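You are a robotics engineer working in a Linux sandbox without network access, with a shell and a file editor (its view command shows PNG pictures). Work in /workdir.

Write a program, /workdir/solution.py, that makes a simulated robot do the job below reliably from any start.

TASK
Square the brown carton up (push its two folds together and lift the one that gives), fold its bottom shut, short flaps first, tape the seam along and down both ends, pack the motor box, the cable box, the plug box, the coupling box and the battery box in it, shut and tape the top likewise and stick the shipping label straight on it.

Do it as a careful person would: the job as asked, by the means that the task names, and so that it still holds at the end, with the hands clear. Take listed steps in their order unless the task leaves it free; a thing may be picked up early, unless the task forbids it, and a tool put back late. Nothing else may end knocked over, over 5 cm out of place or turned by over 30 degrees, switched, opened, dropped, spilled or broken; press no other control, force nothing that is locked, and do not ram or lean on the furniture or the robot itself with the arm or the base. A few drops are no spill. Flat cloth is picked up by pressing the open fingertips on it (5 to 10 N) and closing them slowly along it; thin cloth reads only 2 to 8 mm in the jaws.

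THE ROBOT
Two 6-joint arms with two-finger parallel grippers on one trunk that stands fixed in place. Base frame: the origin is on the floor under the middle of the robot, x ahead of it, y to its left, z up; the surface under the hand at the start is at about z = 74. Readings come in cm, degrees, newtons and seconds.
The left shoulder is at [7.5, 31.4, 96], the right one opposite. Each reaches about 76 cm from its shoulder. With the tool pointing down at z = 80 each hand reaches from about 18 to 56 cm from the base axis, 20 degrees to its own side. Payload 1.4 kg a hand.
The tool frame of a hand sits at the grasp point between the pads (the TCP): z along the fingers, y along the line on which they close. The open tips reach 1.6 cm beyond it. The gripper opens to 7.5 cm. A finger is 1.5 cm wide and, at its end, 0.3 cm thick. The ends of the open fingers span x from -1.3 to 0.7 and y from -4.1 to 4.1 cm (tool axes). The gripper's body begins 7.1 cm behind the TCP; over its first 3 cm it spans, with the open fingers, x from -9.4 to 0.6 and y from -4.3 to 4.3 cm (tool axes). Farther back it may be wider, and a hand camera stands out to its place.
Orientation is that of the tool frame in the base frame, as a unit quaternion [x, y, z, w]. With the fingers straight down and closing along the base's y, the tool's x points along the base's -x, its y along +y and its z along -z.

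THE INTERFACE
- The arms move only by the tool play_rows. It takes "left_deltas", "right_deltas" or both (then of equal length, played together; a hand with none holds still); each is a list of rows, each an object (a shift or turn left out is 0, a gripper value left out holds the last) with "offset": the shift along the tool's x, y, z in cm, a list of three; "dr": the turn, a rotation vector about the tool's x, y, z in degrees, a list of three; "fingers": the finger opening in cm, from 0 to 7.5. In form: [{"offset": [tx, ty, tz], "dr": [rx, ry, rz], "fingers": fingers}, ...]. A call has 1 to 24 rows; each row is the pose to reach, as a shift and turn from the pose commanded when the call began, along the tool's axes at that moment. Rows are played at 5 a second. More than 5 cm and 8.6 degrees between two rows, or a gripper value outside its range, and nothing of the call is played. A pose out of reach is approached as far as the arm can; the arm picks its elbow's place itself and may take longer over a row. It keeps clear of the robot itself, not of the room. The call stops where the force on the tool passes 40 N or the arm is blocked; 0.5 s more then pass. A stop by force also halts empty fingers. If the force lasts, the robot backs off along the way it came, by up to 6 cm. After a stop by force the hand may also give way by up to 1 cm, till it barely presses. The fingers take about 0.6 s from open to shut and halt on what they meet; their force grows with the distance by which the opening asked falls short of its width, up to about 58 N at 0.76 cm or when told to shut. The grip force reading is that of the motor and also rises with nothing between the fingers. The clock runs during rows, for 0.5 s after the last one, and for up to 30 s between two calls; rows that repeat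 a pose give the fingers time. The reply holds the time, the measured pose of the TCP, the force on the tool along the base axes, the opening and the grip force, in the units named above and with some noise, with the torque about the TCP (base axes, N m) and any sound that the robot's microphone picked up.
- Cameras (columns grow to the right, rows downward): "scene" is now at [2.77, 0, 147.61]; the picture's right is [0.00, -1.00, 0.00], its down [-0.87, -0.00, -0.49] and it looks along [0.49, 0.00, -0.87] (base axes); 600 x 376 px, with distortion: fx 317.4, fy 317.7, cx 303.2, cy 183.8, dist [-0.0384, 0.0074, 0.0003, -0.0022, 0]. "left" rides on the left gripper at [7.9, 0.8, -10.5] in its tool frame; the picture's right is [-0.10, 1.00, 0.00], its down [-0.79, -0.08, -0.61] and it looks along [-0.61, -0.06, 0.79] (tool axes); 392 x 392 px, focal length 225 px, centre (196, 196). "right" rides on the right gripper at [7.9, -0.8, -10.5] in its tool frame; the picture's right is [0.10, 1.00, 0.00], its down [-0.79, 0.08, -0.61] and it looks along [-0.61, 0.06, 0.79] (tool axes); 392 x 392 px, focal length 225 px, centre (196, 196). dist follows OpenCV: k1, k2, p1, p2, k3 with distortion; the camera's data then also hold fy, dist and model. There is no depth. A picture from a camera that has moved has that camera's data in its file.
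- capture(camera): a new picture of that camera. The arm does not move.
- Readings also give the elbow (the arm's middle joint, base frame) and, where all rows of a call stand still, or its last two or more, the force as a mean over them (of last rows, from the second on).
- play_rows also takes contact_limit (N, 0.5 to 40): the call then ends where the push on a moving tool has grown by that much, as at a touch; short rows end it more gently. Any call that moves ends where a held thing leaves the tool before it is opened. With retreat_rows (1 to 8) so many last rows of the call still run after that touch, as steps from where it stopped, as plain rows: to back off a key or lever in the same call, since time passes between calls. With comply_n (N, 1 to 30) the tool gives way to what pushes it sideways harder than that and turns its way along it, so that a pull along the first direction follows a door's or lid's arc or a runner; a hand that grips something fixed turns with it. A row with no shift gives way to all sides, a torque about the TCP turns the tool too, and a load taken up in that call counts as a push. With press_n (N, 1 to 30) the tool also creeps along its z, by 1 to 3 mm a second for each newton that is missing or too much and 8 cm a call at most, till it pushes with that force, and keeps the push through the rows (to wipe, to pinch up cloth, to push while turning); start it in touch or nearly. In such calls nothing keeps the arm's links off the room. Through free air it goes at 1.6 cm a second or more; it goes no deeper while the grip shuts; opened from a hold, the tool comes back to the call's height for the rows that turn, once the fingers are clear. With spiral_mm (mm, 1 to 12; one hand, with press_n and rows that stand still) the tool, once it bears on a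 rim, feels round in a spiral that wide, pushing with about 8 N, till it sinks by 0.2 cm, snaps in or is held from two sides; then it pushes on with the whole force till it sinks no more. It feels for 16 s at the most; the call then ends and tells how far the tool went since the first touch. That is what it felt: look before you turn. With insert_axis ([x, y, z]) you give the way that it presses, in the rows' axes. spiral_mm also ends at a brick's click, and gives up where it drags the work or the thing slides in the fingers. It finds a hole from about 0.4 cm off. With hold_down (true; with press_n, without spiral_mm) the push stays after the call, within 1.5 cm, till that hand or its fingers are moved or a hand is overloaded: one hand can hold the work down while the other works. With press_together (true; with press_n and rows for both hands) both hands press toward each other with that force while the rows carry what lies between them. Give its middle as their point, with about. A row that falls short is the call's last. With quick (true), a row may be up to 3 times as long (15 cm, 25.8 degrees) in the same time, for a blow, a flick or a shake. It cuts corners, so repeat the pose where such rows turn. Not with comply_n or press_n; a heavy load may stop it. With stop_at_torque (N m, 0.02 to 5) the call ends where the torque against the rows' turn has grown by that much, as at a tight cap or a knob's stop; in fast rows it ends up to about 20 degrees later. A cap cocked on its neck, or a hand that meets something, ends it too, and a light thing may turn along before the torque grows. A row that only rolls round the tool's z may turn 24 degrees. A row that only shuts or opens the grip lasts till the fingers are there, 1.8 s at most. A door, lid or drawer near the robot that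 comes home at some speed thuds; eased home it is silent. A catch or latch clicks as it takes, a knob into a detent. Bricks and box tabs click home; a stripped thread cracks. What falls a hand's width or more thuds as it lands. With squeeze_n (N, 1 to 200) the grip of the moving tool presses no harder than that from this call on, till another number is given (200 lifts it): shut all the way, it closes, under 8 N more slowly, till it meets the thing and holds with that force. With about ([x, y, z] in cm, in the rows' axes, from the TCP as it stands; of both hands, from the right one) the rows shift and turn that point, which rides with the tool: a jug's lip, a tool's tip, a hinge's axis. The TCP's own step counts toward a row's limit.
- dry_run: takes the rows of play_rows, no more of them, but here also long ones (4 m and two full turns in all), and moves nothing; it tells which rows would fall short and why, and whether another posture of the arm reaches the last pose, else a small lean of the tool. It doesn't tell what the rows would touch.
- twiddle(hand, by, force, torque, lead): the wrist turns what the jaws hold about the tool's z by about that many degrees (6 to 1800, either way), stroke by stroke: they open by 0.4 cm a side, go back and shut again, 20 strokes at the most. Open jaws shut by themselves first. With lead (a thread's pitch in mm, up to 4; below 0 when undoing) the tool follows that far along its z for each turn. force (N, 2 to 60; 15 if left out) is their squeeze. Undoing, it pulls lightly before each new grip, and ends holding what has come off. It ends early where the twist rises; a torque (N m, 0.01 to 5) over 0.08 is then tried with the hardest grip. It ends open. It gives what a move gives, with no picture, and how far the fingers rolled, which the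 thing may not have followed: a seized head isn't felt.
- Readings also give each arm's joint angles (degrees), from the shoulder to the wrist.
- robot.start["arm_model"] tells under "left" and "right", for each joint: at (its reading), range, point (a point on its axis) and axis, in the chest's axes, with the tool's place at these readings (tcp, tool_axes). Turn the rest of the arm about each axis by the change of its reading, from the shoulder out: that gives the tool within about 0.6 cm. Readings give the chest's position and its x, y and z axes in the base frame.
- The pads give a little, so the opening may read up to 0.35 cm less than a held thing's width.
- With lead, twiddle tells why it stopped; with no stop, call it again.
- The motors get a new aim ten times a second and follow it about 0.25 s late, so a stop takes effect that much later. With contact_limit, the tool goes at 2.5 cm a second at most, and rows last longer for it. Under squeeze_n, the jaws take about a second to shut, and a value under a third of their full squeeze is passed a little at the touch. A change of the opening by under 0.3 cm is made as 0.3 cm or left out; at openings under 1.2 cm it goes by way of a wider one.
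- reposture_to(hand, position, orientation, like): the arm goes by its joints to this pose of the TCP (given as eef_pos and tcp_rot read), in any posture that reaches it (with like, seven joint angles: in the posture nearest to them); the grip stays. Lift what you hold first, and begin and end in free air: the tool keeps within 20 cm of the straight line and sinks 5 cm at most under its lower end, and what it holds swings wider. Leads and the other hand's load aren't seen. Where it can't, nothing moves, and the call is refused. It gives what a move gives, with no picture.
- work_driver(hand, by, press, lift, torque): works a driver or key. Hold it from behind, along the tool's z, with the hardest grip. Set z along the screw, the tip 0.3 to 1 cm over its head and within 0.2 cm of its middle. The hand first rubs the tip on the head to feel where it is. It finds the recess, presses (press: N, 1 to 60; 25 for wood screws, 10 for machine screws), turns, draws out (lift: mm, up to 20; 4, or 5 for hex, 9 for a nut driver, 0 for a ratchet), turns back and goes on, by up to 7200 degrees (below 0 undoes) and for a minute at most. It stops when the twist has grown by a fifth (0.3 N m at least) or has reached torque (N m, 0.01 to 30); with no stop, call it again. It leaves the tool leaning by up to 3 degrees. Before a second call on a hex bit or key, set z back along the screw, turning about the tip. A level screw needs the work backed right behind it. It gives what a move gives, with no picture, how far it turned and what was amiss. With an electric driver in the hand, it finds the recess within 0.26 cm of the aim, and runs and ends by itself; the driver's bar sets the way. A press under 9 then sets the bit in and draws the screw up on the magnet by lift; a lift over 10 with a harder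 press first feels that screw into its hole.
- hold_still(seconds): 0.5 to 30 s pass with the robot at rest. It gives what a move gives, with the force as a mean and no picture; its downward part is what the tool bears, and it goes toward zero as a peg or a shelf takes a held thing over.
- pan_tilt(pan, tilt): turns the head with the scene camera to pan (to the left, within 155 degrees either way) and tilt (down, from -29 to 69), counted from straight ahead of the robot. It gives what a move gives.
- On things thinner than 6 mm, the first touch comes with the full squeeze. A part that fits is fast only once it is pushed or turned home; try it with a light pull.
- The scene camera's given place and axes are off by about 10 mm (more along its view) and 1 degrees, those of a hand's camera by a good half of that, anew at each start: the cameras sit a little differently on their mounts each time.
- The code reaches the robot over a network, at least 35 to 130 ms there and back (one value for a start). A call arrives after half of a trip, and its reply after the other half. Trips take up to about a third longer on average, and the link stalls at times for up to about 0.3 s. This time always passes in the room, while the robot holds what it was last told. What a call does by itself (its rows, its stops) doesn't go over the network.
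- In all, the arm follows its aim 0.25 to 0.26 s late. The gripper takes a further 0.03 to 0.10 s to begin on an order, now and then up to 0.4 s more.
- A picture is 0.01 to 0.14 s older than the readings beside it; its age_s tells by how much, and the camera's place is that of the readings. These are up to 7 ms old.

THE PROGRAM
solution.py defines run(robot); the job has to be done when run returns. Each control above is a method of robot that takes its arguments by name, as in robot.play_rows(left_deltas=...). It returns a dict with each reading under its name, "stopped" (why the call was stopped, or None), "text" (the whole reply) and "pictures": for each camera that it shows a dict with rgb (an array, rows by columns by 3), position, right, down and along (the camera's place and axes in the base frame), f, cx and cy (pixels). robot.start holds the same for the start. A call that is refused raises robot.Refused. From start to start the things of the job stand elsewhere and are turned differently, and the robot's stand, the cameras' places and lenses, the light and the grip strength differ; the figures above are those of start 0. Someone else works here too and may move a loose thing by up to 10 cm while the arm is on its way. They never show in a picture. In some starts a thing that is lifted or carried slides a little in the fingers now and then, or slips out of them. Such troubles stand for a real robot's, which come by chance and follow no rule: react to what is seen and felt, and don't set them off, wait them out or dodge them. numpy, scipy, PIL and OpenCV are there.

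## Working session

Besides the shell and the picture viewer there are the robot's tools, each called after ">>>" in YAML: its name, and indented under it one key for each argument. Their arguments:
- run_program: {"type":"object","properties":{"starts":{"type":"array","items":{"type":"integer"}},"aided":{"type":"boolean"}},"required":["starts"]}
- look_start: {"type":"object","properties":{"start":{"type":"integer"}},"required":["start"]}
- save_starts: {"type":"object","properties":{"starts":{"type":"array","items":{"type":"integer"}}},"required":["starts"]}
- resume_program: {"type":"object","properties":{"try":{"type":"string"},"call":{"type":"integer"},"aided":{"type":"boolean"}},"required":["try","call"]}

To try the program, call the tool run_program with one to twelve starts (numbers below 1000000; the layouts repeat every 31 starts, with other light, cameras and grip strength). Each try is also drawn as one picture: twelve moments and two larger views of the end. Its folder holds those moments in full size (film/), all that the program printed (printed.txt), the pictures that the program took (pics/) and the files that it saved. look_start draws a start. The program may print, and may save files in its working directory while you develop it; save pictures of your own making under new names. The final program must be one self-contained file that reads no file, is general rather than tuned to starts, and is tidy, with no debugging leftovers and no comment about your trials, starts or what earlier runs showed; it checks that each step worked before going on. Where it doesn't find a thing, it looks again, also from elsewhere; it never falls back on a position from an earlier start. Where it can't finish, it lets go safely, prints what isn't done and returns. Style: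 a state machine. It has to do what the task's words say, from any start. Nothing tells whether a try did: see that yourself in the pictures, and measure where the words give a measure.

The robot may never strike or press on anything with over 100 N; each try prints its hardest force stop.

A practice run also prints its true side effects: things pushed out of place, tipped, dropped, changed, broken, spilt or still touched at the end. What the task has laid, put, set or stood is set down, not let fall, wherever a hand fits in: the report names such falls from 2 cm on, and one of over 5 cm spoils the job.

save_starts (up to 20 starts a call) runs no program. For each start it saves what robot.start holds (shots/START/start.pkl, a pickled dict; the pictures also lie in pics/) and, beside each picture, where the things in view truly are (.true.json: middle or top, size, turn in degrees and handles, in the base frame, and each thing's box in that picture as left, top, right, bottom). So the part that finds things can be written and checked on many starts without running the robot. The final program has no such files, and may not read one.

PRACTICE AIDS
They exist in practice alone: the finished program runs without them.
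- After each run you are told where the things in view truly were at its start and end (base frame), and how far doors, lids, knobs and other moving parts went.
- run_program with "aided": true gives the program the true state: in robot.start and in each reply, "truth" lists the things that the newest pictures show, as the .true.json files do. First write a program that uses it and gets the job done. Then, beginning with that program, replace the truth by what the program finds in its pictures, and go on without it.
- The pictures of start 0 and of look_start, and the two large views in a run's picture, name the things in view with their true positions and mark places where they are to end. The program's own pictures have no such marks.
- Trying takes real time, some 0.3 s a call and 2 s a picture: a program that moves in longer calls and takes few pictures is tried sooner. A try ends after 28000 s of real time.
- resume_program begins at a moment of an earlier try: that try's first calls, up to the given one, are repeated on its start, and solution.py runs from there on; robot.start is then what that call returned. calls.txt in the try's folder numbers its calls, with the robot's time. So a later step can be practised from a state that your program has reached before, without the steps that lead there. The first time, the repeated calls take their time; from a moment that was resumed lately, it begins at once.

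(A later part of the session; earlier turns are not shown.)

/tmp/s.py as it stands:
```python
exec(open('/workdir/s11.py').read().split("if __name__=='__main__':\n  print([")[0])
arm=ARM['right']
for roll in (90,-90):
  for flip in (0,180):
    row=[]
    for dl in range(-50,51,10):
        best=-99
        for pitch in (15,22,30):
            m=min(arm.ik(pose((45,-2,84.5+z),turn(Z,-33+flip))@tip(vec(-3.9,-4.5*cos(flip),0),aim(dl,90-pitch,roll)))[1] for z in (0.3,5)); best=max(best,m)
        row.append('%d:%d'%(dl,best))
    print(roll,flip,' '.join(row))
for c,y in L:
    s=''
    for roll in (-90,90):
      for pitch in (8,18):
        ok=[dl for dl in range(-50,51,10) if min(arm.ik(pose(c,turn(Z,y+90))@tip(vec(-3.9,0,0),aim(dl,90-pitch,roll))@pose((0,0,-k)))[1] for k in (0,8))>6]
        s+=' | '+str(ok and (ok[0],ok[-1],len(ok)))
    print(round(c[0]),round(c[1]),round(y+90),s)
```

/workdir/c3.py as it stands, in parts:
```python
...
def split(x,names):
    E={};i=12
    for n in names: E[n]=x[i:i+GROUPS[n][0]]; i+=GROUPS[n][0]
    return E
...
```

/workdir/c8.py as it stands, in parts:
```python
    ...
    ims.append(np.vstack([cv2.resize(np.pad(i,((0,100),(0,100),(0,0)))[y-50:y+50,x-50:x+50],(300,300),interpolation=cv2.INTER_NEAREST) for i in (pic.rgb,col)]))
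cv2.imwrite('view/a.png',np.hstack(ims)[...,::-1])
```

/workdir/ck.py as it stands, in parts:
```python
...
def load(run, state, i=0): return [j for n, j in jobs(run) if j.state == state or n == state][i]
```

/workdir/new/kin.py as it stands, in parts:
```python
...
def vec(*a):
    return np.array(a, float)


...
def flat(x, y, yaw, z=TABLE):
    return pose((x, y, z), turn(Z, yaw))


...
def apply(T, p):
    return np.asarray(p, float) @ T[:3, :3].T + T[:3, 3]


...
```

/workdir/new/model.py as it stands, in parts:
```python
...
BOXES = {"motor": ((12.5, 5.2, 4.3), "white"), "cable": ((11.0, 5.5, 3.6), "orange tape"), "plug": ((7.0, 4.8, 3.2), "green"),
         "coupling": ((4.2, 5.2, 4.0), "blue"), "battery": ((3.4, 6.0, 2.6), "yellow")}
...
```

```bash
cd /workdir && cat new/rig.py new/model.py
```

```text
class Rig:
    """The robot's arms, driven by true poses in the base frame.

    The joints are soft, so each command leads its goal by what friction, the load and the wanted push will take."""
    STIFFNESS = np.radians([80, 80, 80, 10, 10, 10])
    FRICTION, DRAG = vec(0.47, 0.33, 0.42, 0.9, 0.9, 0.9), vec(0.14, 0.14, 0.15, 0.6, 0.6, 0.6)
    SAG = vec(0, 0.08, 0.3, 0, 0, 0)
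    FLEX, PLAY = vec(0, 0.08, 0.1, 0.35, 0.35, 0.3), vec(0.15, 0.1, 0.03, 0.08, 0.12, 0.05)
    ZEROED = vec(0, 17, 80, 82, 90, 0)
    PARKED = vec(-50, 0, 110, 60, 90, 0)

    def __init__(self, robot):
        self.robot = robot
        chest = np.array(robot.start["chest position"], float)
        self.ideal, self.arm = ({h: Arm(robot.start["arm_model"][h], chest) for h in HANDS} for _ in range(2))
        self.room = Room(self.arm)
        self.bias, self.slack, self.trim = ({h: np.zeros(6) for h in HANDS} for _ in range(3))
        self.push = {h: NONE for h in HANDS}
        self.point = {h: TIP for h in HANDS}
        self.load = {h: (0.0, NONE) for h in HANDS}
        self.motors, self.angles, self.now, self.opening = {}, {}, {}, {}
        self.read(robot.start)
        self.goal, self.sent = dict(self.angles), dict(self.motors)
        self.unsure = set(HANDS)

    def read(self, reply):
        for h in HANDS:
            if h + "_joint angles" in reply:
                self.motors[h] = np.array(reply[h + "_joint angles"], float)[Arm.USED] + self.bias[h]
                self.angles[h] = self.motors[h] + self.give(h, self.motors[h])
                self.now[h] = self.arm[h].fk(self.angles[h])
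                self.opening[h] = reply[h + "_opening"]
        return reply

    def shift(self, hand, bias):
        """Where the arm's foot lies for these errors of its joints, given that the tool is read right in the posture of its zeroing."""
        return (self.ideal[hand].fk(self.ZEROED) - self.ideal[hand].fk(self.ZEROED + bias))[:3, 3]

    def correct(self, hand, bias, shift):
        """From now on take the joints to lie this far from their readings, and the arm's foot this far from its model's."""
        arm, change = self.arm[hand], bias - self.bias[hand]
        arm.lo, arm.hi, arm.base = arm.lo + change, arm.hi + change, self.ideal[hand].base + shift
        for angles in (self.bias, self.motors, self.angles, self.goal, self.sent):
            angles[hand] = angles[hand] + change
        self.now[hand] = arm.fk(self.angles[hand])

    def aimed(self, hand):
        return self.arm[hand].fk(self.goal[hand])

    def lag(self, hand):
        """How far the hand's working point is from its goal."""
        return apply(self.now[hand], self.point[hand]) - apply(self.aimed(hand), self.point[hand])

    def carry(self, hand, balls=(), weight=0.0, centre=NONE, point=TIP):
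        """Take note of what the hand holds, in the tool's axes; by default, nothing."""
        self.room.held[hand] = np.reshape(balls, (-1, 4))
        self.load[hand], self.point[hand] = (weight, centre), point

    def burden(self, hand, q):
        """The joint torques that bear the load."""
        arm, (weight, centre) = self.arm[hand], self.load[hand]
        return arm.torques(q, apply(arm.fk(q), centre), weight * Z)

    def weight(self, hand, q):
        """The joint torques that bear the arm itself and the load."""
        arm = self.arm[hand]
        own = arm.torques(q, apply(arm.fk(q), (-2, 0, -11)), 7.5 * Z) + arm.torques(q, arm.joints(q)[1:3].mean(0), 18 * Z) * (0, 1, 1, 0, 0, 0)
        return own + self.burden(hand, q)

    def give(self, hand, q):
        """How far the links lie from the motors' angles: they bend under the weight and trail by their play."""
        return -self.FLEX * self.weight(hand, q) - self.PLAY * self.slack[hand]

    def lead(self, hand, q, push, most_give=9.0):
        """The joint command that holds the arm at q while it pushes with this force, or with as much as the joints are let to give."""
        arm = self.arm[hand]
        torque = arm.torques(q, apply(arm.fk(q), self.point[hand]), push)
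        torque /= max(1, np.abs(torque / self.STIFFNESS).max() / most_give)
        friction = (self.FRICTION + self.DRAG * np.abs(torque + self.weight(hand, q))) * self.slack[hand]
        ahead = (torque + self.burden(hand, q)) / self.STIFFNESS + friction - self.SAG - self.give(hand, q) + self.trim[hand]
        q = np.clip(q + ahead, arm.lo + 0.5, arm.hi - 0.5)
        straight = max(0, 4 - arm.bend + self.bias[hand][2] - q[2])
        return q + straight * vec(0, -0.5, 1, -0.5, 0, 0)

    def play(self, commands, fingers=None, **options):
        """Send joint commands as rows, with rows put between where a step is too long."""
        def told(h, q):
            return self.ideal[h].fk(q - self.bias[h])
        rows = {h: [self.sent[h]] for h in commands}
        for ends in zip(*commands.values()):
            steps = [gap(told(h, rows[h][-1]), told(h, q)) for h, q in zip(commands, ends)]
            n = max(1, math.ceil(max(max(d / 4.6, a / 8.0) for d, a in steps)))
            for h, q in zip(commands, ends):
                rows[h] += list(np.linspace(rows[h][-1], q, n + 1)[1:])
        for i in range(1, len(next(iter(rows.values()))), 24):
            deltas = {}
            for h, path in rows.items():
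                steps = [inv(told(h, self.sent[h])) @ told(h, q) for q in path[i:i + 24]]
                grip = {"fingers": float(min(fingers[h], 7.5))} if fingers and h in fingers else {}
                deltas[h + "_deltas"] = [dict(grip, offset=D[:3, 3].tolist(), dr=rotvec(D[:3, :3]).tolist()) for D in steps]
            try:
                reply = self.read(self.robot.play_rows(**deltas, **options))
                why = reply["stopped"] or next(("%s: %s" % item for item in reply.items() if "out of reach" in item[0]), None)
            except self.robot.Refused as refusal:
                why = str(refusal)
            for h, path in rows.items():
                self.sent[h] = path[i:i + 24][-1]
                if why:
                    self.sent[h], self.goal[h] = self.motors[h], self.angles[h]
                    self.slack[h], self.trim[h], self.push[h] = np.zeros(6), np.zeros(6), NONE
                    self.unsure.add(h)
            if why:
                raise Trouble("a move was cut short (%s)" % why)

    def run(self, angles, pushes=None, fingers=None, most_give=9.0):
        """Lead the arms through these joint angles, one row each."""
        commands = {h: [] for h in angles}
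        for h, path in angles.items():
            for i, q in enumerate(path):
                self.slack[h] = np.clip(self.slack[h] + (q - self.goal[h]) / 0.25, -1, 1)
                self.trim[h] = self.trim[h] * np.exp(-np.abs(q - self.goal[h]) / 3)
                self.goal[h], self.push[h] = q, pushes[h][i] if pushes else NONE
                commands[h].append(self.lead(h, q, self.push[h], most_give))
        self.play(commands, fingers)

    def solve(self, hand, T):
        q, margin = self.arm[hand].ik(T)
        if margin < -4:
            raise Trouble("the %s hand cannot reach %s" % (hand, T[:3, 3].round()))
        return q

    def follow(self, paths, step=1.5, deg=5.0, push=None, fingers=None, **options):
        """Go straight through way poses, the hands in time with each other. push gives a force for all poses or for each."""
        angles, pushes = {h: [] for h in paths}, {h: [] for h in paths}
        last = {h: (self.aimed(h), self.push[h]) for h in paths}
        for i in range(len(next(iter(paths.values())))):
            ends = {h: (paths[h][i], np.broadcast_to(push[h], (len(paths[h]), 3))[i] if push else NONE) for h in paths}
            sizes = [(*gap(last[h][0], ends[h][0]), np.linalg.norm(ends[h][1] - last[h][1])) for h in paths]
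            n = max(1, math.ceil(max(max(d / step, a / deg, f / 3) for d, a, f in sizes) - 1e-6))
            for h, t in itertools.product(paths, np.arange(1, n + 1) / n):
                angles[h].append(self.solve(h, blend(last[h][0], ends[h][0], t)))
                pushes[h].append(last[h][1] * (1 - t) + ends[h][1] * t)
            last = ends
        self.run(angles, pushes, fingers, **options)

    def press(self, forces):
        """Change the push of the hands where they are."""
        self.follow({h: [self.aimed(h)] for h in forces}, push=forces)

    def gauge(self, hand, opening, skip=(), alone=True):
        other = OTHER[hand]
        return self.room.gauge(hand, opening, None if alone else self.room.balls(other, self.goal[other], self.opening[other]), skip)

    def rate(self, hand, poses, opening=0.0, skip=()):
        """How well the arm can take these poses: 24 when far from its joints' limits and 2 cm clear of things, below 0 if it cannot."""
        Q = []
        margin = 20
        for T in poses:
            q, spare = self.arm[hand].ik(T)
            Q.append(q)
            margin = min(margin, spare)
            if margin < 0:
                return margin - 100
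        gaps = self.gauge(hand, opening, skip)(np.array(Q))
        clear = 10 * min(gaps[:, 2:].min(), gaps[..., 1:].min(), 2)
        return min(margin, clear) * (1 + max(margin, clear) / 100)

    def travel(self, goals, fingers=None):
        """Bring the hands to these poses or joint angles by clear ways, together where they keep apart."""
        goals = {h: g if g.ndim == 1 else self.solve(h, g) for h, g in goals.items()}
        rows = {}
        for h, q in goals.items():
            gaps = self.gauge(h, max(self.opening[h], (fingers or {}).get(h, 0)), alone=len(goals) == 2)
            rows[h] = self.pace(h, self.room.way(h, self.goal[h], q, gaps))
        if len(rows) == 2:
            n = max(len(r) for r in rows.values())
            rows = {h: np.vstack([r] + [r[-1]] * (n - len(r))) for h, r in rows.items()}
            apart = self.apart(rows["left"], rows["right"])
            if apart.min() < min(4, apart[0] - 0.5, apart[-1] - 0.5):
                for h in HANDS if self.apart(rows["left"][0], goals["right"]).min() < 4 else HANDS[::-1]:
                    self.travel({h: goals[h]}, fingers)
                return
        self.run(rows, fingers=fingers)

    def apart(self, left, right, opening=7.5):
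        """The gap between the arms, for each pair of their sets of angles."""
        left, right = np.broadcast_arrays(left, right)
        return self.room.gauge("left", opening, self.room.balls("right", right, opening))(left)[..., -1].min(1)

    def pace(self, hand, corners):
        """Rows along a way that start and stop gently."""
        Q = np.vstack([corners[0]] + [self.room.line(a, b, 1.0)[1:] for a, b in zip(corners, corners[1:])])
        _, tcp, R = self.arm[hand].frames(Q)
        turned = np.degrees(Rot.from_matrix(R[:-1].transpose(0, 2, 1) @ R[1:]).magnitude())
        along = np.append(0, np.cumsum(np.maximum(np.linalg.norm(np.diff(tcp, axis=0), axis=1) / 3.8, turned / 6.5) + 1e-6))
        n = math.ceil(along[-1]) + 2
        speed = np.minimum(np.minimum(np.arange(n) + 1, n - np.arange(n)) / 3, 1)
        return np.column_stack([np.interp(np.cumsum(speed) / speed.sum() * along[-1], along, q) for q in Q.T])

    def settle(self, *hands):
        """In free air, take out what is left between the goal and the pose reached."""
        for _ in range(3):
            commands = {}
            for h in (h for h in hands if np.linalg.norm(self.lag(h)) > 0.2):
                error = self.goal[h] - self.angles[h]
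                behind, past = error * self.slack[h] >= 0, (error * self.slack[h] < 0) & (np.abs(error) > 0.3)
                self.trim[h] = self.trim[h] + np.where(behind | past, error, 0) * 0.8
                self.slack[h] = np.where(past, -np.sign(self.slack[h]), self.slack[h])
                commands[h] = [self.lead(h, self.goal[h], self.push[h])] * 2
            if commands:
                self.play(commands)

    def reach(self, goals, fingers=None):
        self.travel(goals, fingers)
        self.settle(*goals)

    def grip(self, hand, opening, rows=3, **options):
        """The arm is told to move by a hair: told to stand still as it lets go, the robot would drop the command's lead."""
        self.play({hand: [self.sent[hand] + 0.02] * rows}, {hand: opening}, **options)

    def wait(self, seconds):
        self.read(self.robot.hold_still(seconds=seconds))

    def park(self, *hands):
        """Put the arms aside, out of the head's view. There a command that has got out of step is set anew."""
        goals = {h: self.PARKED for h in hands or HANDS if np.abs(self.goal[h] - self.PARKED).max() > 1}
        if goals:
            self.travel(goals)
        for h in self.unsure.intersection(hands or HANDS):
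            q = self.sent[h] - self.bias[h]
            T = self.ideal[h].fk(q)
            self.read(self.robot.reposture_to(hand=h, position=T[:3, 3].tolist(), orientation=Rot.from_matrix(T[:3, :3]).as_quat().tolist(),
                                              like=np.insert(q, 2, 0).tolist()))
            self.unsure.remove(h)

    def back_off(self, hand):
        """Stop pushing and move up and away from whatever the hand is near, and most of all from the robot itself."""
        gaps = self.gauge(hand, self.opening[hand], alone=False)
        self.goal[hand] = self.angles[hand]
        steps = [2 * unit(d) for d in itertools.product((-1, 0, 1), (-1, 0, 1), (0, 1)) if any(d)]
        path = [self.now[hand]]
        for _ in range(10):
            poses = [pose(step) @ path[-1] for step in steps]
            Q, margins = zip(*(self.arm[hand].ik(T) for T in poses))
            crowding = np.maximum(3 - gaps(np.array(Q)), 0).max(1)
            crowding = crowding.sum(1) + 3 * crowding[:, [1, 2, -2, -1]].sum(1)
            best = int(np.argmin(crowding - 0.3 * np.array(steps)[:, 2] + 100 * (np.array(margins) < 0)))
            if margins[best] < 0 or not crowding.any():
                break
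            path.append(poses[best])
            if not crowding[best]:
                break
        self.follow({hand: path})


# The carton's frame lies at its middle, with x along the long walls. Flaps are listed in the order of FLAPS.
FLAPS = {"right": (-Y, 8.7, 5.05), "far": (X, 12.17, 4.65), "left": (Y, 8.7, 5.05), "near": (-X, 12.17, 4.65)}
OPEN, SHUT = (0, 0, 0, 0), (90, 90, 90, 90)
MIDDLE = {"bottom up": TABLE + 13.55, "upright": TABLE + 5.25}
LID, FLOOR = 5.27, -4.45

# Size (along the fingers, across them, height) and colour, in the order of packing.
BOXES = {"motor": ((12.5, 5.2, 4.3), "white"), "cable": ((11.0, 5.5, 3.6), "orange tape"), "plug": ((7.0, 4.8, 3.2), "green"),
         "coupling": ((4.2, 5.2, 4.0), "blue"), "battery": ((3.4, 6.0, 2.6), "yellow")}
WEIGHT = {"motor": 4.6, "cable": 1.8, "plug": 0.85, "coupling": 0.75, "battery": 0.35, "gun": 4.5}

# The gun's frame: x from the handle to the nose, z along the roll's axle, which stands upright on the table.
GUN_HEIGHT = TABLE + 2.9
HUB, HANDLE, ROLLER = vec(3.62, 1.15, 0), vec(-8.72, -1.44, 0), vec(13.9, -4.65, 0)
GUN_BALLS = np.array([(*HUB, 6.0), (9.5, -2.5, 0, 3.2), (13.5, -4.2, 0, 3.2)] + [(x, -1.44, 0, 1.8) for x in (-4, -7.5, -11, -14)])

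# The label's frame: x along it, away from the end that sticks out of the feeder.
LABEL, LABEL_HEIGHT = (11.4, 7.6, 0.02), TABLE + 7.5


def carton_blocks(C, corner, upper, lower):
    """The carton's walls and flaps. corner is the angle between two walls; a flap's angle is 90 when it is shut."""
    d, n = vec(-cos(corner), sin(corner), 0), vec(sin(corner), cos(corner), 0)
    walls = ((-8.5 * d - 0.2 * Y, -Y, 24.0), (12 * X + 0.17 * n, n, 17.0), (8.5 * d + 0.2 * Y, Y, 24.0), (-12 * X - 0.17 * n, -n, 17.0))
    blocks = []
    for (middle, out, width), (_, _, hinge), angles in zip(walls, FLAPS.values(), zip(upper, lower)):
        along = vec(-out[1], out[0], 0)
        blocks.append(block(C @ pose(middle, np.array([out, along, Z]).T), (0.38, width, 2 * hinge)))
        for end, angle in zip((Z, -Z), angles):
            run, face = end * cos(angle) - out * sin(angle), out * cos(angle) + end * sin(angle)
            blocks.append(block(C @ pose(middle + end * hinge + 4.25 * run, np.array([face, along, run]).T), (0.38, width - 0.6, 8.5)))
    return blocks


def lying(x, y, yaw, corner):
    """The frame of a carton that lies on a long wall, whose middle is at x, y; its top points along yaw."""
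    return flat(x, y, yaw) @ pose((0, -8.5 * cos(corner), 0.39 + 8.5 * sin(corner)), np.column_stack([Y, Z, X]))


def lying_blocks(values):
    return carton_blocks(lying(*values), values[3], OPEN, OPEN)


def standing(values, stance):
    return flat(*values[:3], MIDDLE[stance])


def standing_blocks(values, stance):
    """values: the carton's place and yaw, its corner angle and the angles of its upper flaps."""
    return carton_blocks(standing(values, stance), values[3], values[4:], OPEN if stance == "bottom up" else SHUT)


def box_balls(size):
    a, b, h = vec(*size) / 2 - 1
    return np.array([(x, y, z, 1.3) for x in np.linspace(-a, a, 2 + int(a)) for y in (-b, b) for z in (-h, h)])


def box_pose(values, size):
    return flat(*values[:3], TABLE + size[2] / 2)


def gun_blocks(G):
    return [block(G @ pose(HUB), (10.8, 10.8, 5.8)), block(G @ pose(HANDLE), (12.6, 2.2, 3)), block(G @ pose((12, -3, 0)), (6.5, 5.5, 5.8))]


def disc(T, radius, height):
    """A disc, made of strips."""
    return [block(T @ flat(0, 0, angle, 0), (2 * radius * cos(5), 2 * radius * sin(5), height)) for angle in range(0, 180, 10)]


def red_parts(G):
    """The gun's handle and the face of its hub."""
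    return [block(G @ pose(HANDLE), (12.4, 2.05, 2.6))] + disc(G @ pose(HUB + 2.45 * Z), 3.56, 0.1)


def feeder_blocks(L):
    return [block(L @ pose((2.7, 0, -3.8)), (11, 11.5, 7.5))]
```

```bash
cd /workdir && cat new/bench.py new/dev.py; cat exp/q1.py; cat exp/t9.py
```

```text
class Bench:
    """Keeps track of the things on the table, picks them up and sets them down."""
    LOOKOUTS = {"left": ((35, 35), (55, 35), (60, 12), (30, 12)), "right": ((38, -38), (62, -35), (50, -12))}

    def __init__(self, robot):
        self.rig = Rig(robot)
        self.eyes = Eyes(self.rig)
        self.room = self.rig.room
        self.place, self.seen = {}, []
        self.hold = None
        self.stance, self.carton = "lying", None

    def blocks(self, name, T):
        return [block(T, self.eyes.size[name])] if name in BOXES else gun_blocks(T) if name == "gun" else feeder_blocks(T)

    def note(self, name, T):
        self.place[name] = T
        self.room.things[name] = self.blocks(name, T)

    def shape(self, values):
        return lying_blocks(values) if self.stance == "lying" else standing_blocks(values, self.stance)

    def note_carton(self, values, stance=None):
        self.stance, self.carton = stance or self.stance, vec(*values)
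        self.room.things["carton"] = self.shape(self.carton)

    def note_flaps(self, **angles):
        self.note_carton([*self.carton[:4]] + [angles.get(flap, now) for flap, now in zip(FLAPS, self.carton[4:])])

    def frame(self):
        return lying(*self.carton) if self.stance == "lying" else standing(self.carton, self.stance)

    def spot(self, pic, name, anywhere=True):
        """Look for a thing in the picture, first where it was, and note it if it is there."""
        if name == "carton":
            spread, angles = ((3, 3, 8, 20), (85, 45, 5)) if self.stance == "lying" else ((3, 3, 8, 2) + (8,) * 4, (self.carton[3],))
            values = self.eyes.carton(pic, self.shape, self.carton, spread, angles * anywhere)
            if values is not None:
                self.note_carton(values)
            return values is not None
        T = self.eyes.thing(pic, name, self.place[name]) if name in self.place else None
        if T is None and anywhere:
            T = self.eyes.thing(pic, name, taken=self.room.blocks(("table", "trunk", "unknown", name)))
        if T is not None:
            self.note(name, T)
        return T is not None

    def look(self, *names):
        """Look over the table with the arms aside. What the head misses of the things named, a hand looks for."""
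        self.rig.park()
        pic = self.eyes.capture("scene")
        self.seen = [name for name in dict.fromkeys(("carton", *names, *self.place)) if self.spot(pic, name)]
        for name in (name for name in names if name not in self.seen):
            hand = "right" if name in ("gun", "label") else "left"
            last = self.frame() if name == "carton" else self.place.get(name)
            targets = ([] if last is None else [last[:2, 3]]) + list(self.LOOKOUTS[hand])
            views = (pic for p in targets for pic in self.eyes.views(hand, vec(*p, TABLE + 3), 2))
            if not any(self.spot(pic, name) for pic in views):
                raise Trouble("the %s is not to be seen" % name)
        return self.frame()

    def approach(self, goals, fingers):
        """Bring the hands near the carton, and see that it is still where it was."""
        before = self.carton
        self.rig.reach(goals, fingers)
        if not self.spot(self.eyes.capture("scene"), "carton", False) or gap(flat(*before[:3]), flat(*self.carton[:3]))[0] > 1:
            raise Trouble("the carton is no longer where it was")
        self.note_carton(before)

    def confirm(self, hand, name):
        """The pose of a thing as a hand sees it from near by; it must still be about where it was."""
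        before = self.place[name]
        if not self.spot(self.eyes.capture(hand), name) or np.any(np.array(gap(before, self.place[name])) > (2, 15)):
            raise Trouble("the %s is no longer where it was" % name)
        return self.place[name]

    def pick(self, hand, name, grip, width, squeeze, way=None):
        """Grip a thing after a close look. grip is the tool's pose in the thing's frame, way the shift from which it comes in."""
        rig = self.rig
        way = -7 * grip[:3, 2] if way is None else way
        opening = min(width + 3.3, 7.5) if width else 5.5
        rig.reach({hand: self.place[name] @ pose(way) @ grip}, {hand: opening})
        T = self.confirm(hand, name)
        rig.follow({hand: [T @ pose(0.55 * way) @ grip]})
        rig.settle(hand)
        rig.follow({hand: [T @ grip]}, step=1)
        rig.grip(hand, 0, 6, squeeze_n=squeeze)
        if abs(rig.opening[hand] + 0.1 - width) > 0.55:
            rig.grip(hand, opening)
            rig.follow({hand: [T @ pose(way) @ grip]})
            raise Trouble("the fingers have missed the %s" % name)
        if width:
            del self.room.things[name]
            self.carry(hand, name, grip, self.place.pop(name))
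            rig.follow({hand: [up(T @ grip, 0.8), up(T @ pose(0.3 * way) @ grip, 3)]}, step=1)

    def carry(self, hand, name, grip, source):
        self.hold = (hand, name, grip, source)
        balls, centre, point = (GUN_BALLS, 2.5 * X, ROLLER) if name == "gun" else (box_balls(self.eyes.size[name]), NONE, NONE)
        B = inv(grip)
        self.rig.carry(hand, placed(B, balls), WEIGHT[name], apply(B, centre), apply(B, point))

    def regauge(self, most):
        """See how the thing sits in the fingers now, and give that grip. It may have moved by most (cm, degrees)."""
        hand, name, grip, source = self.hold
        seen = self.eyes.held(hand, name, grip)
        if seen is not None:
            self.carry(hand, name, seen, source)
            if np.any(np.array(gap(grip, seen)) > most):
                raise Trouble("the %s has slid in the fingers" % name)
        return self.hold[2]

    def lower(self, T):
        """Set the held thing down at T, from just above, and open the fingers a little."""
        rig = self.rig
        hand, name, grip, _ = self.hold
        rig.follow({hand: [up(T @ grip, 1.2)]}, step=1)
        rig.settle(hand)
        rig.follow({hand: [T @ grip]}, step=0.4)
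        rig.carry(hand)
        rig.press({hand: -Z})
        self.hold = None
        rig.grip(hand, rig.opening[hand] + 0.9)

    def put(self, T):
        """Set the held thing down on the table."""
        rig = self.rig
        hand, name, grip, _ = self.hold
        rig.travel({hand: up(T @ pose(-2 * grip[:3, 2]) @ grip, 3)})
        self.lower(T)
        self.note(name, T)
        rig.grip(hand, rig.opening[hand] + 1.5, 2)
        rig.follow({hand: [back(T @ grip, 6)]})

    def let_go(self):
        """After trouble: take the empty hands away, then set down what is held."""
        rig = self.rig
        empty = [h for h in HANDS if not self.hold or h != self.hold[0]]
        for h in empty:
            rig.carry(h)
            rig.grip(h, max(rig.opening[h], 1.5), 2)
            rig.back_off(h)
        if not self.hold:
            return rig.park()
        hand, name, _, source = self.hold
        rig.back_off(hand)
        with contextlib.suppress(Trouble):
            rig.park(*empty)
        if rig.opening[hand] > 1:
            self.put(source)
        self.hold = None
        self.note(name, source)
        self.let_go()


# ---- development only ----
import pickle, glob, io, time, traceback
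np.set_printoptions(precision=1, suppress=True, linewidth=170)
import builtins
def print(*a, **k):
    s = ' '.join(str(x) for x in a)
    with open('log.txt', 'a') as f: f.write(s + '\n')
    if s[0] == '[': builtins.print(s.split(' cpu')[0].replace(' t=', '/')[1:].replace('] ', ' '), end='; ')
    elif s[0] != ' ' or '!!' in s: builtins.print(s)
class Proxy:
    def __init__(s, robot):
        s._r, s.n, s.t, s.truth, s.last = robot, 0, robot.start.get('time_s', 0), {}, robot.start
    def __getattr__(s, k):
        f = getattr(s._r, k)
        if k in ('start', 'Refused'): return f
        def call(**a):
            try: r = f(**a)
            except s._r.Refused as e:
                print('   !! after call', s.n, k, 'refused:', str(e)[:200]); raise
            s.n += 1
            s.t = r.get('time_s', s.t)
            if 'left_force' in r: s.last = r
            if r.get('pictures'): s.truth = {t['name']: t for t in r.get('truth') or []}
            if r.get('stopped'): print('   !! call', s.n, 'stopped:', r['stopped'])
            if any('out of reach' in k for k in r): print('   !! call', s.n, 'short', {h: (vec(*r[h + '_joint angles']).round(), vec(*r[h + '_eef_pos'])) for h in HANDS if h + '_deltas' in a})
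            h = str(r.get('heard', ''))
            if h.replace('rip', '').replace('snap', '').strip(', '): print('   !! call', s.n, 'heard', h[:80])
            return r
        return call
class Pick(pickle.Pickler):
    def persistent_id(s, o):
        if isinstance(o, Proxy): return 'robot'
        if isinstance(o, type) and o.__name__ in ('Job', 'Bench', 'Rig', 'Room', 'Eyes', 'Arm'): return o.__name__
def dump(job):
    b = io.BytesIO(); Pick(b, 4).dump(job); return b.getvalue()
def undump(data, robot):
    class U(pickle.Unpickler):
        def persistent_load(s, k): return robot if k == 'robot' else globals()[k]
    return U(io.BytesIO(data)).load()
def key(r): return np.array([r['time_s'] / 3, *r['left_joint angles'], *r['right_joint angles']])
def checkpoint(job, tag):
    job.rig.wait(0.5); r = job.rig.robot
    with open('log3.pkl', 'ab') as f: pickle.dump((key(r.last), r.n, dump(job)), f)
    print('[%d t=%.0f] %s' % (r.n, r.t, tag), flush=True)
def restore(robot):
    best = (0.25, None)
    for p in sorted(glob.glob('/workdir/runs/*/log3.pkl'))[::-1][:40]:
        with open(p, 'rb') as f:
            while True:
                try: k, n, data = pickle.load(f)
                except EOFError: break
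                d = np.abs(k - key(robot.start)).max()
                if d < best[0] - 1e-9: best = (d, n, data)
    robot.n = best[1]
    with open('log3.pkl', 'ab') as f: pickle.dump((key(robot.start), *best[1:]), f)
    return undump(best[2], robot)
def true_carton(T):
    th = 90; B = 'brown carton '
    for s in ('left', 'right', 'back'):
        if B + s + ' wall' in T: th = T[B + s + ' wall']['now']; th = 180 - th if s == 'back' else th
    d, n = vec(-cos(th), sin(th), 0), vec(sin(th), cos(th), 0)
    a, b = [], []
    for s, w in {'front': -8.5 * d - 0.15 * Y, 'back': 8.5 * d + 0.15 * Y, 'left': 12 * X + 0.17 * n, 'right': -12 * X - 0.17 * n}.items():
        k = B + s + ' wall' if s != 'front' else B[:-1]
        if k in T: a.append(w); b.append(T[k]['centre'])
        for e, sg in (('top', 1), ('bottom', -1)):
            k = B + s + ' ' + e + ' flap'
            if k in T: a.append(w + Z * sg * (4.7 if s in ('left', 'right') else 5.1)); b.append(T[k]['pivot'])
    a, b = np.array(a), np.array(b, float)
    if len(a) < 3 or np.linalg.svd(a - a.mean(0))[1][1] < 1: return None, th
    R = Rot.align_vectors(b - b.mean(0), a - a.mean(0))[0].as_matrix()
    return pose(b.mean(0) - R @ a.mean(0), R), th
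def diff(b, name):
    T = b.rig.robot.truth
    if name == 'carton':
        F, th = true_carton(T); C = b.frame(); s = 'carton %s' % b.carton.round(0).astype(int)
        if F is not None: s += ' e%s %.0f tilt%.0f th%.0f' % (C[:3, 3] - F[:3, 3], wrap(bearing(C[:3, 0]) - bearing(F[:3, 0]), 180), np.degrees(np.arccos(np.abs(F[2, :3]).max().clip(0, 1))), th)
        return s + ' ' + ' '.join('%s%.0f' % (''.join(w[0] for w in n.split()[2:4]), t['now']) for n, t in sorted(T.items()) if n.endswith('flap') and abs(t['now']) > 4)
    t = T.get({'gun': 'red tape gun', 'label': 'shipping label'}.get(name, name + ' box')); P = b.place[name]
    s = '%s(%.0f %.0f %.0f)' % (name[:4], *P[:2, 3], bearing(P[:3, 0]))
    return s + ('e(%.1f %.1f %.1f %.0f)' % (*(P[:3, 3] - t['centre']), wrap(bearing(P[:3, 0]) - t['yaw'], 90)) if t else '')
SCORES = []; _match = match
def match(*a):
    r = _match(*a); SCORES.append(r[0]); return r
_spot = Bench.spot
def spot(b, pic, name, anywhere=True):
    ok = _spot(b, pic, name, anywhere); hand = pic.hand is not None
    s = (diff(b, name) if ok else name + ' UNSEEN') + ' q%.2f' % max(SCORES or [0]); SCORES.clear()
    last = globals().setdefault('LAST', {})
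    now = (ok, hand, (b.carton[:3] if name == 'carton' else b.place[name][:2, 3]) if ok else 0)
    if name not in last or last[name][:2] != now[:2] or np.abs(last[name][2] - now[2]).max() > 0.5 or name == 'carton' and anywhere:
        print('   %d%s %s' % (b.rig.robot.n, 'H' if hand else 's', s))
    last[name] = now
    with open('sights.pkl', 'ab') as f: pickle.dump((b.rig.robot.n, name, ok, pic.T, b.stance, b.carton, dict(b.place)), f)
    return ok
Bench.spot = spot
_held = Eyes.held
def held(e, hand, name, grip):
    g = _held(e, hand, name, grip)
    print('   %d held' % e.rig.robot.n, name, '-' if g is None else '%s %s' % ((inv(g) @ grip)[:3, 3], rotvec((inv(g) @ grip)[:3, :3])), 'q%.2f' % max(SCORES)); SCORES.clear()
    return g
Eyes.held = held
def show(g, tag='', hands=HANDS):
    print('   %d' % g.robot.n, tag, ' | '.join('%s %s lag%s F%s' % (h[0], apply(g.now[h], g.point[h]), g.lag(h), vec(*g.robot.last[h + '_force']).round()) for h in hands))
def run(robot):
    robot = Proxy(robot)
    job = restore(robot) if robot.t > 0 else Job(robot)
    globals().get('patch', lambda job: None)(job)
    step = Job.step
    class Stop(Exception): pass
    def stepped(job):
        checkpoint(job, job.state + ' cpu%.0f' % time.process_time())
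        if job.state == STOP or sum(int(v) for v in job.failures.values()) >= before + MAXFAIL: raise Stop
        step(job)
    before = sum(int(v) for v in job.failures.values())
    Job.step = stepped
    try: job.run()
    except Stop: pass
_play = Rig.play
def play(g, commands, fingers=None, **o):
    _play(g, commands, fingers, **o)
    with open('moves.pkl', 'ab') as f:
        for h, c in commands.items(): pickle.dump(dict(n=g.robot.n, h=h, rows=np.array(c), motors=g.motors[h], goal=g.goal[h], angles=g.angles[h], slack=g.slack[h], trim=g.trim[h], push=g.push[h], load=g.load[h][0], lag=g.lag(h), F=g.robot.last[h + '_force']), f)
Rig.play = play
_taped = Eyes.taped
def taped(e, pic, points, across):
    blue = sample(pic.tint[..., 1], pic.project(points[:, None] + np.outer((-5.5, 5.5, -1.2, 0, 1.2), across)))
    print('   %d taped' % e.rig.robot.n, (100 * (blue[:, :2].min(1) - blue[:, 2:].min(1))).round())
    return _taped(e, pic, points, across)
Eyes.taped = taped
_stuck = Job.stuck_label
def stuck(j):
    L = _stuck(j); T = j.rig.robot.truth; t = T.get('shipping label'); F = true_carton(T)[0]
    print('   %d label' % j.rig.robot.n, None if L is None else (L[:2, 3], round(bearing(L[:3, 0]), 1)), 'q%.2f' % max(SCORES or [0]), t and F is not None and (apply(inv(F), vec(*t['centre'])), round(wrap(t['yaw'] - bearing(F[:3, 0]), 90), 1))); SCORES.clear()
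    return L
Job.stuck_label = stuck
VAR=((46,0,0,10,3),(56,0,0,10,3),(66,0,0,10,3),(56,0,-8,10,3),(56,0,12,10,3),(46,0,-8,10,3),(46,0,0,10,0),(56,0,0,10,0),(56,0,0,10,7),(46,0,0,10,7),(56,-20,0,10,3),(46,0,0,10,3))
def square(self):
    bench, rig = self.bench, self.rig
    for ll, lp, rl, rp, ld in VAR:
      level=False
      try:
        bench.look('carton')
        F = flat(*bench.carton[:3])
        def L(y,z):
            d = turn(Y,-lp) @ vec(0,-sin(ll),-cos(ll))
            R = tool(d, -unit(np.cross(d,Z))*np.sign(np.cross(d,Z)[0])) if level else turn(Y,-lp) @ tool(vec(0,-sin(ll),-cos(ll)),-X)
            return F @ tip((0,y,z), R)
        def Rr(y,z): return F @ tip((0,y,z), turn(Y,-rp) @ tool(vec(0,sin(rl),-cos(rl)),-X))
        rig.reach({'left':L(12.5,4),'right':Rr(-30.4,4)}, dict.fromkeys(HANDS,0))
        rig.follow({'left':[L(12.5,1.3)],'right':[Rr(-30.4,1.3)]}); rig.settle(*HANDS)
        def go(l,r,f,ld,rd,step=0.4,fl=1):
            u = unit(apply(r,TIP)-apply(l,TIP))
            rig.follow({'left':[l],'right':[r]},step=step,push={'left':[u*f*fl-ld*Z],'right':[-u*f-rd*Z]},most_give=24)
        go(L(12.5,0.2),Rr(-30.4,0.1),0,2,1.5)
        go(L(12.5,0.2),Rr(-28.6,0.1),4,2,1.5)
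        out=''
        for z,f in ((1.5,9),(2.2,12),(3,15),(4.5,18),(6,21)):
            go(L(12.5,0.2),Rr(12.5-math.sqrt(41.1**2-z*z),z),f,ld,0,0.5)
            
            if f==9: continue
            rig.robot.capture(camera='left'); th=true_carton(rig.robot.truth)[1]; out+=' z%.1f:%.0f(%.0f)'%(z,th,np.linalg.norm(rig.robot.last['right_force']))
            if th>5: break
        print('   variant', ll, lp, rl, rp, ld, out, 'lagL',rig.lag('left'),'lagR',rig.lag('right'))
        go(L(12.5,0.2),Rr(-28.6,0.3),3,1,0,0.8)
        go(L(13.3,0.5),Rr(-29.2,0.5),0,0,0)
        go(L(15,4),Rr(-31,4),0,0,0,1.5)
      except Trouble as e: print('   trouble',e); bench.let_go()
    self.failures['square']+=9
    return 'square'
Job.square=square
_follow=Rig.follow
def follow(g,paths,**k):
    _follow(g,paths,**k)
    if k.get('most_give')==20:
        g.robot.capture(camera='left'); show(g,'th%.0f span %.1f'%(true_carton(g.robot.truth)[1],np.linalg.norm(apply(g.now["left"], TIP) - apply(g.now["right"], TIP))))
Rig.follow=follow
```

```bash
cd /workdir && cat nt.py ck.py dry.py dr.sh build.sh ed.py; sed -n 1,110p new/kin.py
```

```text
import json, pickle, glob, time, warnings
for _f in ('kin','room','see','model','rig','eyes','bench','job'): exec(compile(open('/workdir/new/%s.py'%_f).read(),_f,'exec'))
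np.set_printoptions(precision=2, suppress=True, linewidth=170)
def loadp(png):
    d=json.load(open(png[:-4]+'.json')); d['rgb']=cv2.imread(png)[...,::-1]
    first=png[:png.rindex('/')]+'/000_'+png.split('_')[-1]
    return Picture(d,None if first==png or not glob.glob(first) else TEAL(first))
import functools
TEAL=functools.cache(lambda f: loadp(f).teal)
def overlay(pic,px,S=3,im=None,col=(255,0,255)):
    im=cv2.resize(pic.rgb[...,::-1],None,fx=S,fy=S,interpolation=cv2.INTER_CUBIC) if im is None else im
    ends,t,n=pic.outline(px,2)
    for p in between(px,ends,t): cv2.circle(im,tuple(int(round(v)) for v in (p+0.5)*S-0.5),1,col,-1)
    return im
_st=pickle.load(open('/workdir/shots/17/start.pkl','rb'))
ARM={h:Arm(_st['arm_model'][h],np.array(_st['chest position'])) for h in HANDS}
"""load a checkpointed Job offline: job = load('095_start34', 'tape_bottom')"""
from nt import *
import io, glob
def jobs(run):
    class U(pickle.Unpickler):
        def persistent_load(s, k): return None if k == 'robot' else globals()[k]
    out = []
    with open(glob.glob('runs/%s*/log3.pkl' % run)[0], 'rb') as f:
        while True:
            try: k, n, data = pickle.load(f)
            except EOFError: return out
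            out.append((n, U(io.BytesIO(data)).load()))
def load(run, state, i=0): return [j for n, j in jobs(run) if j.state == state or n == state][i]
"""kinematic dry run of the whole job on known layouts: python3 dry.py [layouts]"""
from nt import *
import sys
LAY=pickle.load(open('layouts.pkl','rb'))
class Robot:
    class Refused(Exception): pass
    def __init__(s,n): s.start=pickle.load(open(f'shots/{n}/start.pkl','rb')); s.t=0
LOG={}
def play(g,commands,fingers=None,**o):
    n=len(next(iter(commands.values()))); g.robot.t+=0.2*n+0.7*math.ceil(n/24)
    for h in commands:
        g.sent[h]=commands[h][-1]; g.angles[h]=g.goal[h]; g.now[h]=g.arm[h].fk(g.goal[h])
        if fingers and h in fingers: g.opening[h]=fingers[h] if fingers[h] or 'squeeze_n' not in o else g.width
    g.motors=dict(g.sent)
_run=Rig.run
Rig.lag=lambda g,h: NONE
def run_(g,angles,*a,**k):
    for h,Q in angles.items():
        m=min(g.arm[h].ik(g.arm[h].fk(q))[1] for q in Q); LOG['m']=min(LOG.get('m',99),m)
        d=g.gauge(h,0,('carton','table','label')+tuple(BOXES)+('gun',))(np.array(Q)).min(); LOG['c']=min(LOG.get('c',99),d)
    QL,QR=(np.array(angles[h]) if h in angles else g.goal[h][None] for h in HANDS); LOG['a']=min(LOG.get('a',99),g.apart(QL,QR,0).min())
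    return _run(g,angles,*a,**k)
Rig.run=run_; Rig.play=play; Rig.wait=lambda g,s: setattr(g.robot,'t',g.robot.t+s)
_park=Rig.park
def park(g,*h): g.unsure=set(); _park(g,*h)
Rig.park=park
_pick=Bench.pick
def pick(b,hand,name,grip,width,*a): b.rig.width=width or 0.0; LOG['x']=LOG.get('x','')+name[:3]+' '; _pick(b,hand,name,grip,width,*a); b.rig.width=0.3
Bench.pick=pick
_di=Job.draw_in
def di(j,name,path,goal):
    LOG['x']=LOG.get('x','')+'hook-%s(%d) '%(name[:3],2*len(path)-8); _di(j,name,path,goal)
Job.draw_in=di
Job.stuck_label=lambda j: pose((0,-3.7,0)); Eyes.capture=lambda e,n: None; Eyes.held=lambda e,h,n,g: g
Eyes.carton=lambda e,pic,shape,guess,*a: guess
exec(__import__('textwrap').dedent(open('new/job.py').read().split('    def tape(self):')[1].split('    def check_tape')[0].join(('    def tape(self):',''))).replace('< 0.6 for','< 0.9 for')); Job.tape=tape; Job.check_tape=lambda j: None
def main(n):
    L=LAY[n]; Eyes.calibrate=lambda e: vec(*L['carton'],2)
    def sur(e,pic):
        e.table=np.float32([(min(20,L['carton'][0]-12),-60),(99,-60),(99,58),(min(20,L['carton'][0]-12),58)]).reshape(-1,1,2); return [block(pose((max(v[0] for k,v in L.items() if 'box' in k)+21,10,89)),(24,45,30))]
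    Eyes.surroundings=sur
    def thing(e,pic,name,near=None,taken=()):
        if near is not None: return near
        if name=='gun': return flat(*L.get('red tape gun',(L['carton'][0],L['carton'][1]-42,10)),GUN_HEIGHT)
        if name=='label': x,y,a=L.get('shipping label',(70,-35,-90)); return flat(x,y,a+90,LABEL_HEIGHT)
        x,y,a=L[name+' box']; s=e.size[name]; return box_pose((x,y,a+90*(s[0]<s[1])),s)
    Eyes.thing=thing
    r=Robot(n); j=Job(r); j.rig.width=0.3; out=''; t0=time.time(); seq=[]
    while j.state!='done' and not ('-c' in sys.argv and j.state=='square'):
        st=j.state
        if not seq or seq[-1][0]!=st: LOG.clear(); seq.append([st,None])
        try: j.state=getattr(j,st)()
        except Trouble as e: out+=' FAIL %s: %s'%(st,e); seq[-1][1]=dict(LOG); break
        seq[-1][1]=dict(LOG)
        if j.failures[st]>=5: out+=' LOOP '+st; break
    bad=' '.join('%s(m%.0f c%.1f a%.1f)'%(s,l.get('m',99),l.get('c',99),l.get('a',99)) for s,l in seq if l.get('m',99)<3 or l.get('c',99)<-3 or l.get('a',99)<0 or '-v' in sys.argv)
    print(n,'%.0fs cpu %.0f'%(r.t,time.time()-t0),bad,'|',' / '.join(l.get('x','') for s,l in seq if s in('clear','pack')),out,flush=True)
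if __name__=='__main__':
    for n in [int(a) for a in sys.argv[1:] if a[0]!='-'] or range(20): main(n)
#!/bin/bash
# dr.sh "layouts" flags
L=($1); A=(); B=(); for i in "${!L[@]}"; do if ((i%2)); then B+=(${L[$i]}); else A+=(${L[$i]}); fi; done
OMP_NUM_THREADS=1 python3 dry.py ${A[@]} $2 > /tmp/dry0.txt 2>&1 & OMP_NUM_THREADS=1 python3 dry.py ${B[@]} $2 > /tmp/dry1.txt 2>&1; wait
cat /tmp/dry0.txt /tmp/dry1.txt | (grep -q Traceback /tmp/dry[01].txt && tail -20 || sort -n) | cut -c1-220
#!/bin/bash
# ./build.sh [dev [STOP_STATE [MAXFAIL [extra.py]]]]
cd /workdir; cat new/{kin,room,see,model,rig,eyes,bench,job}.py > solution.py
if [ "$1" = dev ]; then echo "STOP = '$2'; MAXFAIL = ${3:-2}" >> solution.py; cat new/dev.py $4 >> solution.py; fi
python3 -m py_compile solution.py && wc -l solution.py
def sub(f,a,b):
    f='/workdir/new/%s.py'%f; s=open(f).read(); assert s.count(a)==1,(f,a,s.count(a)); open(f,'w').write(s.replace(a,b))
def cut(f,a,b,new):
    f='/workdir/new/%s.py'%f; s=open(f).read(); assert s.count(a)==1,(f,a,s.count(a)); i=s.index(a); j=s.index(b,i+1) if b else len(s); open(f,'w').write(s[:i]+new+s[j:])
"""Makes up a carton, packs five boxes in it, tapes it shut and labels it.

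Lengths are in cm, angles in degrees and forces in N; poses are 4 x 4 matrices in the base frame.
Job is the state machine. It moves the arms through Rig and finds things through Eyes."""
import collections
import contextlib
import itertools
import math

import cv2
import numpy as np
from scipy.spatial.transform import Rotation as Rot

X, Y, Z = np.eye(3)
NONE = np.zeros(3)
HANDS = ("left", "right")
OTHER = {"left": "right", "right": "left"}
SIDE = {"left": 1, "right": -1}
TABLE = 74.0
TIP = np.array([-0.3, 0, 1.6])


class Trouble(Exception):
    """A step did not come out as it should."""


def first(entry):
    return entry[0]


def sin(deg):
    return math.sin(math.radians(deg))


def cos(deg):
    return math.cos(math.radians(deg))


def vec(*a):
    return np.array(a, float)


def unit(v):
    v = np.asarray(v, float)
    return v / (np.linalg.norm(v) + 1e-12)


def turn(axis, deg):
    """Rotation matrix about an axis."""
    return cv2.Rodrigues(unit(axis) * math.radians(deg))[0]


def rotvec(R):
    """Rotation vector of a matrix, in degrees."""
    return Rot.from_matrix(R).as_rotvec(degrees=True)


def pose(p, R=np.eye(3)):
    T = np.eye(4)
    T[:3, :3], T[:3, 3] = R, p
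    return T


def flat(x, y, yaw, z=TABLE):
    return pose((x, y, z), turn(Z, yaw))


def nudge(x):
    """A shift and a rotation vector as a pose."""
    return pose(x[:3], cv2.Rodrigues(np.radians(x[3:6]))[0])


def up(T, height):
    return pose(height * Z) @ T


def back(T, way):
    """The tool's pose drawn back along its fingers."""
    return T @ pose(-way * Z)


def bearing(v):
    return math.degrees(math.atan2(v[1], v[0]))


def wrap(deg, period=360):
    return (deg + period / 2) % period - period / 2


def inv(T):
    return pose(-T[:3, :3].T @ T[:3, 3], T[:3, :3].T)


def apply(T, p):
    return np.asarray(p, float) @ T[:3, :3].T + T[:3, 3]


def tool(along, cam):
    """Tool axes with the fingers along `along` and the camera's side toward `cam`."""
    z = unit(along)
    x = unit(np.asarray(cam, float) - z * np.dot(cam, z))
    return np.column_stack([x, np.cross(z, x), z])


def aim(heading, lean, roll=0):
    """Tool axes with the fingers leaning from straight down toward a heading; unrolled, the camera trails."""
    return turn(Z, heading) @ tool(vec(sin(lean), 0, -cos(lean)), vec(-cos(lean), 0, -sin(lean))) @ turn(Z, roll)


def tip(p, R):
```

```bash
cd /workdir && cat > a_.py <<'E'
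from nt import *
LAY=pickle.load(open('layouts.pkl','rb'))
import matplotlib
E
python3 a_.py 2>&1 | tail -1; cat > a_.py <<'E'
from nt import *
LAY=pickle.load(open('layouts.pkl','rb'))
im=np.full((4*260,5*330,3),255,np.uint8)
for n in range(20):
    L=LAY[n]; o=vec(n%5*330,n//5*260)
    def px(p): return (o+np.column_stack([(60-p[:,1])*2.7,(92-p[:,0])*2.7])).astype(np.int32)
    def rect(T,a,b,c,d,col): cv2.polylines(im,[px(apply(T,[(a,c,0),(b,c,0),(b,d,0),(a,d,0)]))],True,col,1)
    rect(flat(*L['carton']),-13.5,13.5,-29,12,(0,80,160))
    rect(flat(42,0,0),-13.5,13.5,-29,12,(200,200,200))
    for k,v in L.items():
        if k.endswith('box'):
            s=BOXES[k.split()[0]][0]; a,b=max(s[:2])/2,min(s[:2])/2; rect(flat(*v),-a,a,-b,b,(255,0,0))
    if 'red tape gun' in L: rect(flat(*L['red tape gun']),-15,15,-6,6,(0,0,255))
    for y in (30,-30): cv2.circle(im,tuple(px(np.array([[6,y]]))[0].tolist()),8,(0,0,0))
    cv2.putText(im,'%d %s'%(n,np.round(L['carton']).astype(int)),tuple((o+(5,20)).astype(int).tolist()),0,0.5,(0,0,0))
cv2.imwrite('view/a.png',im)
E
python3 a_.py
```

```text
ModuleNotFoundError: No module named 'matplotlib'
```

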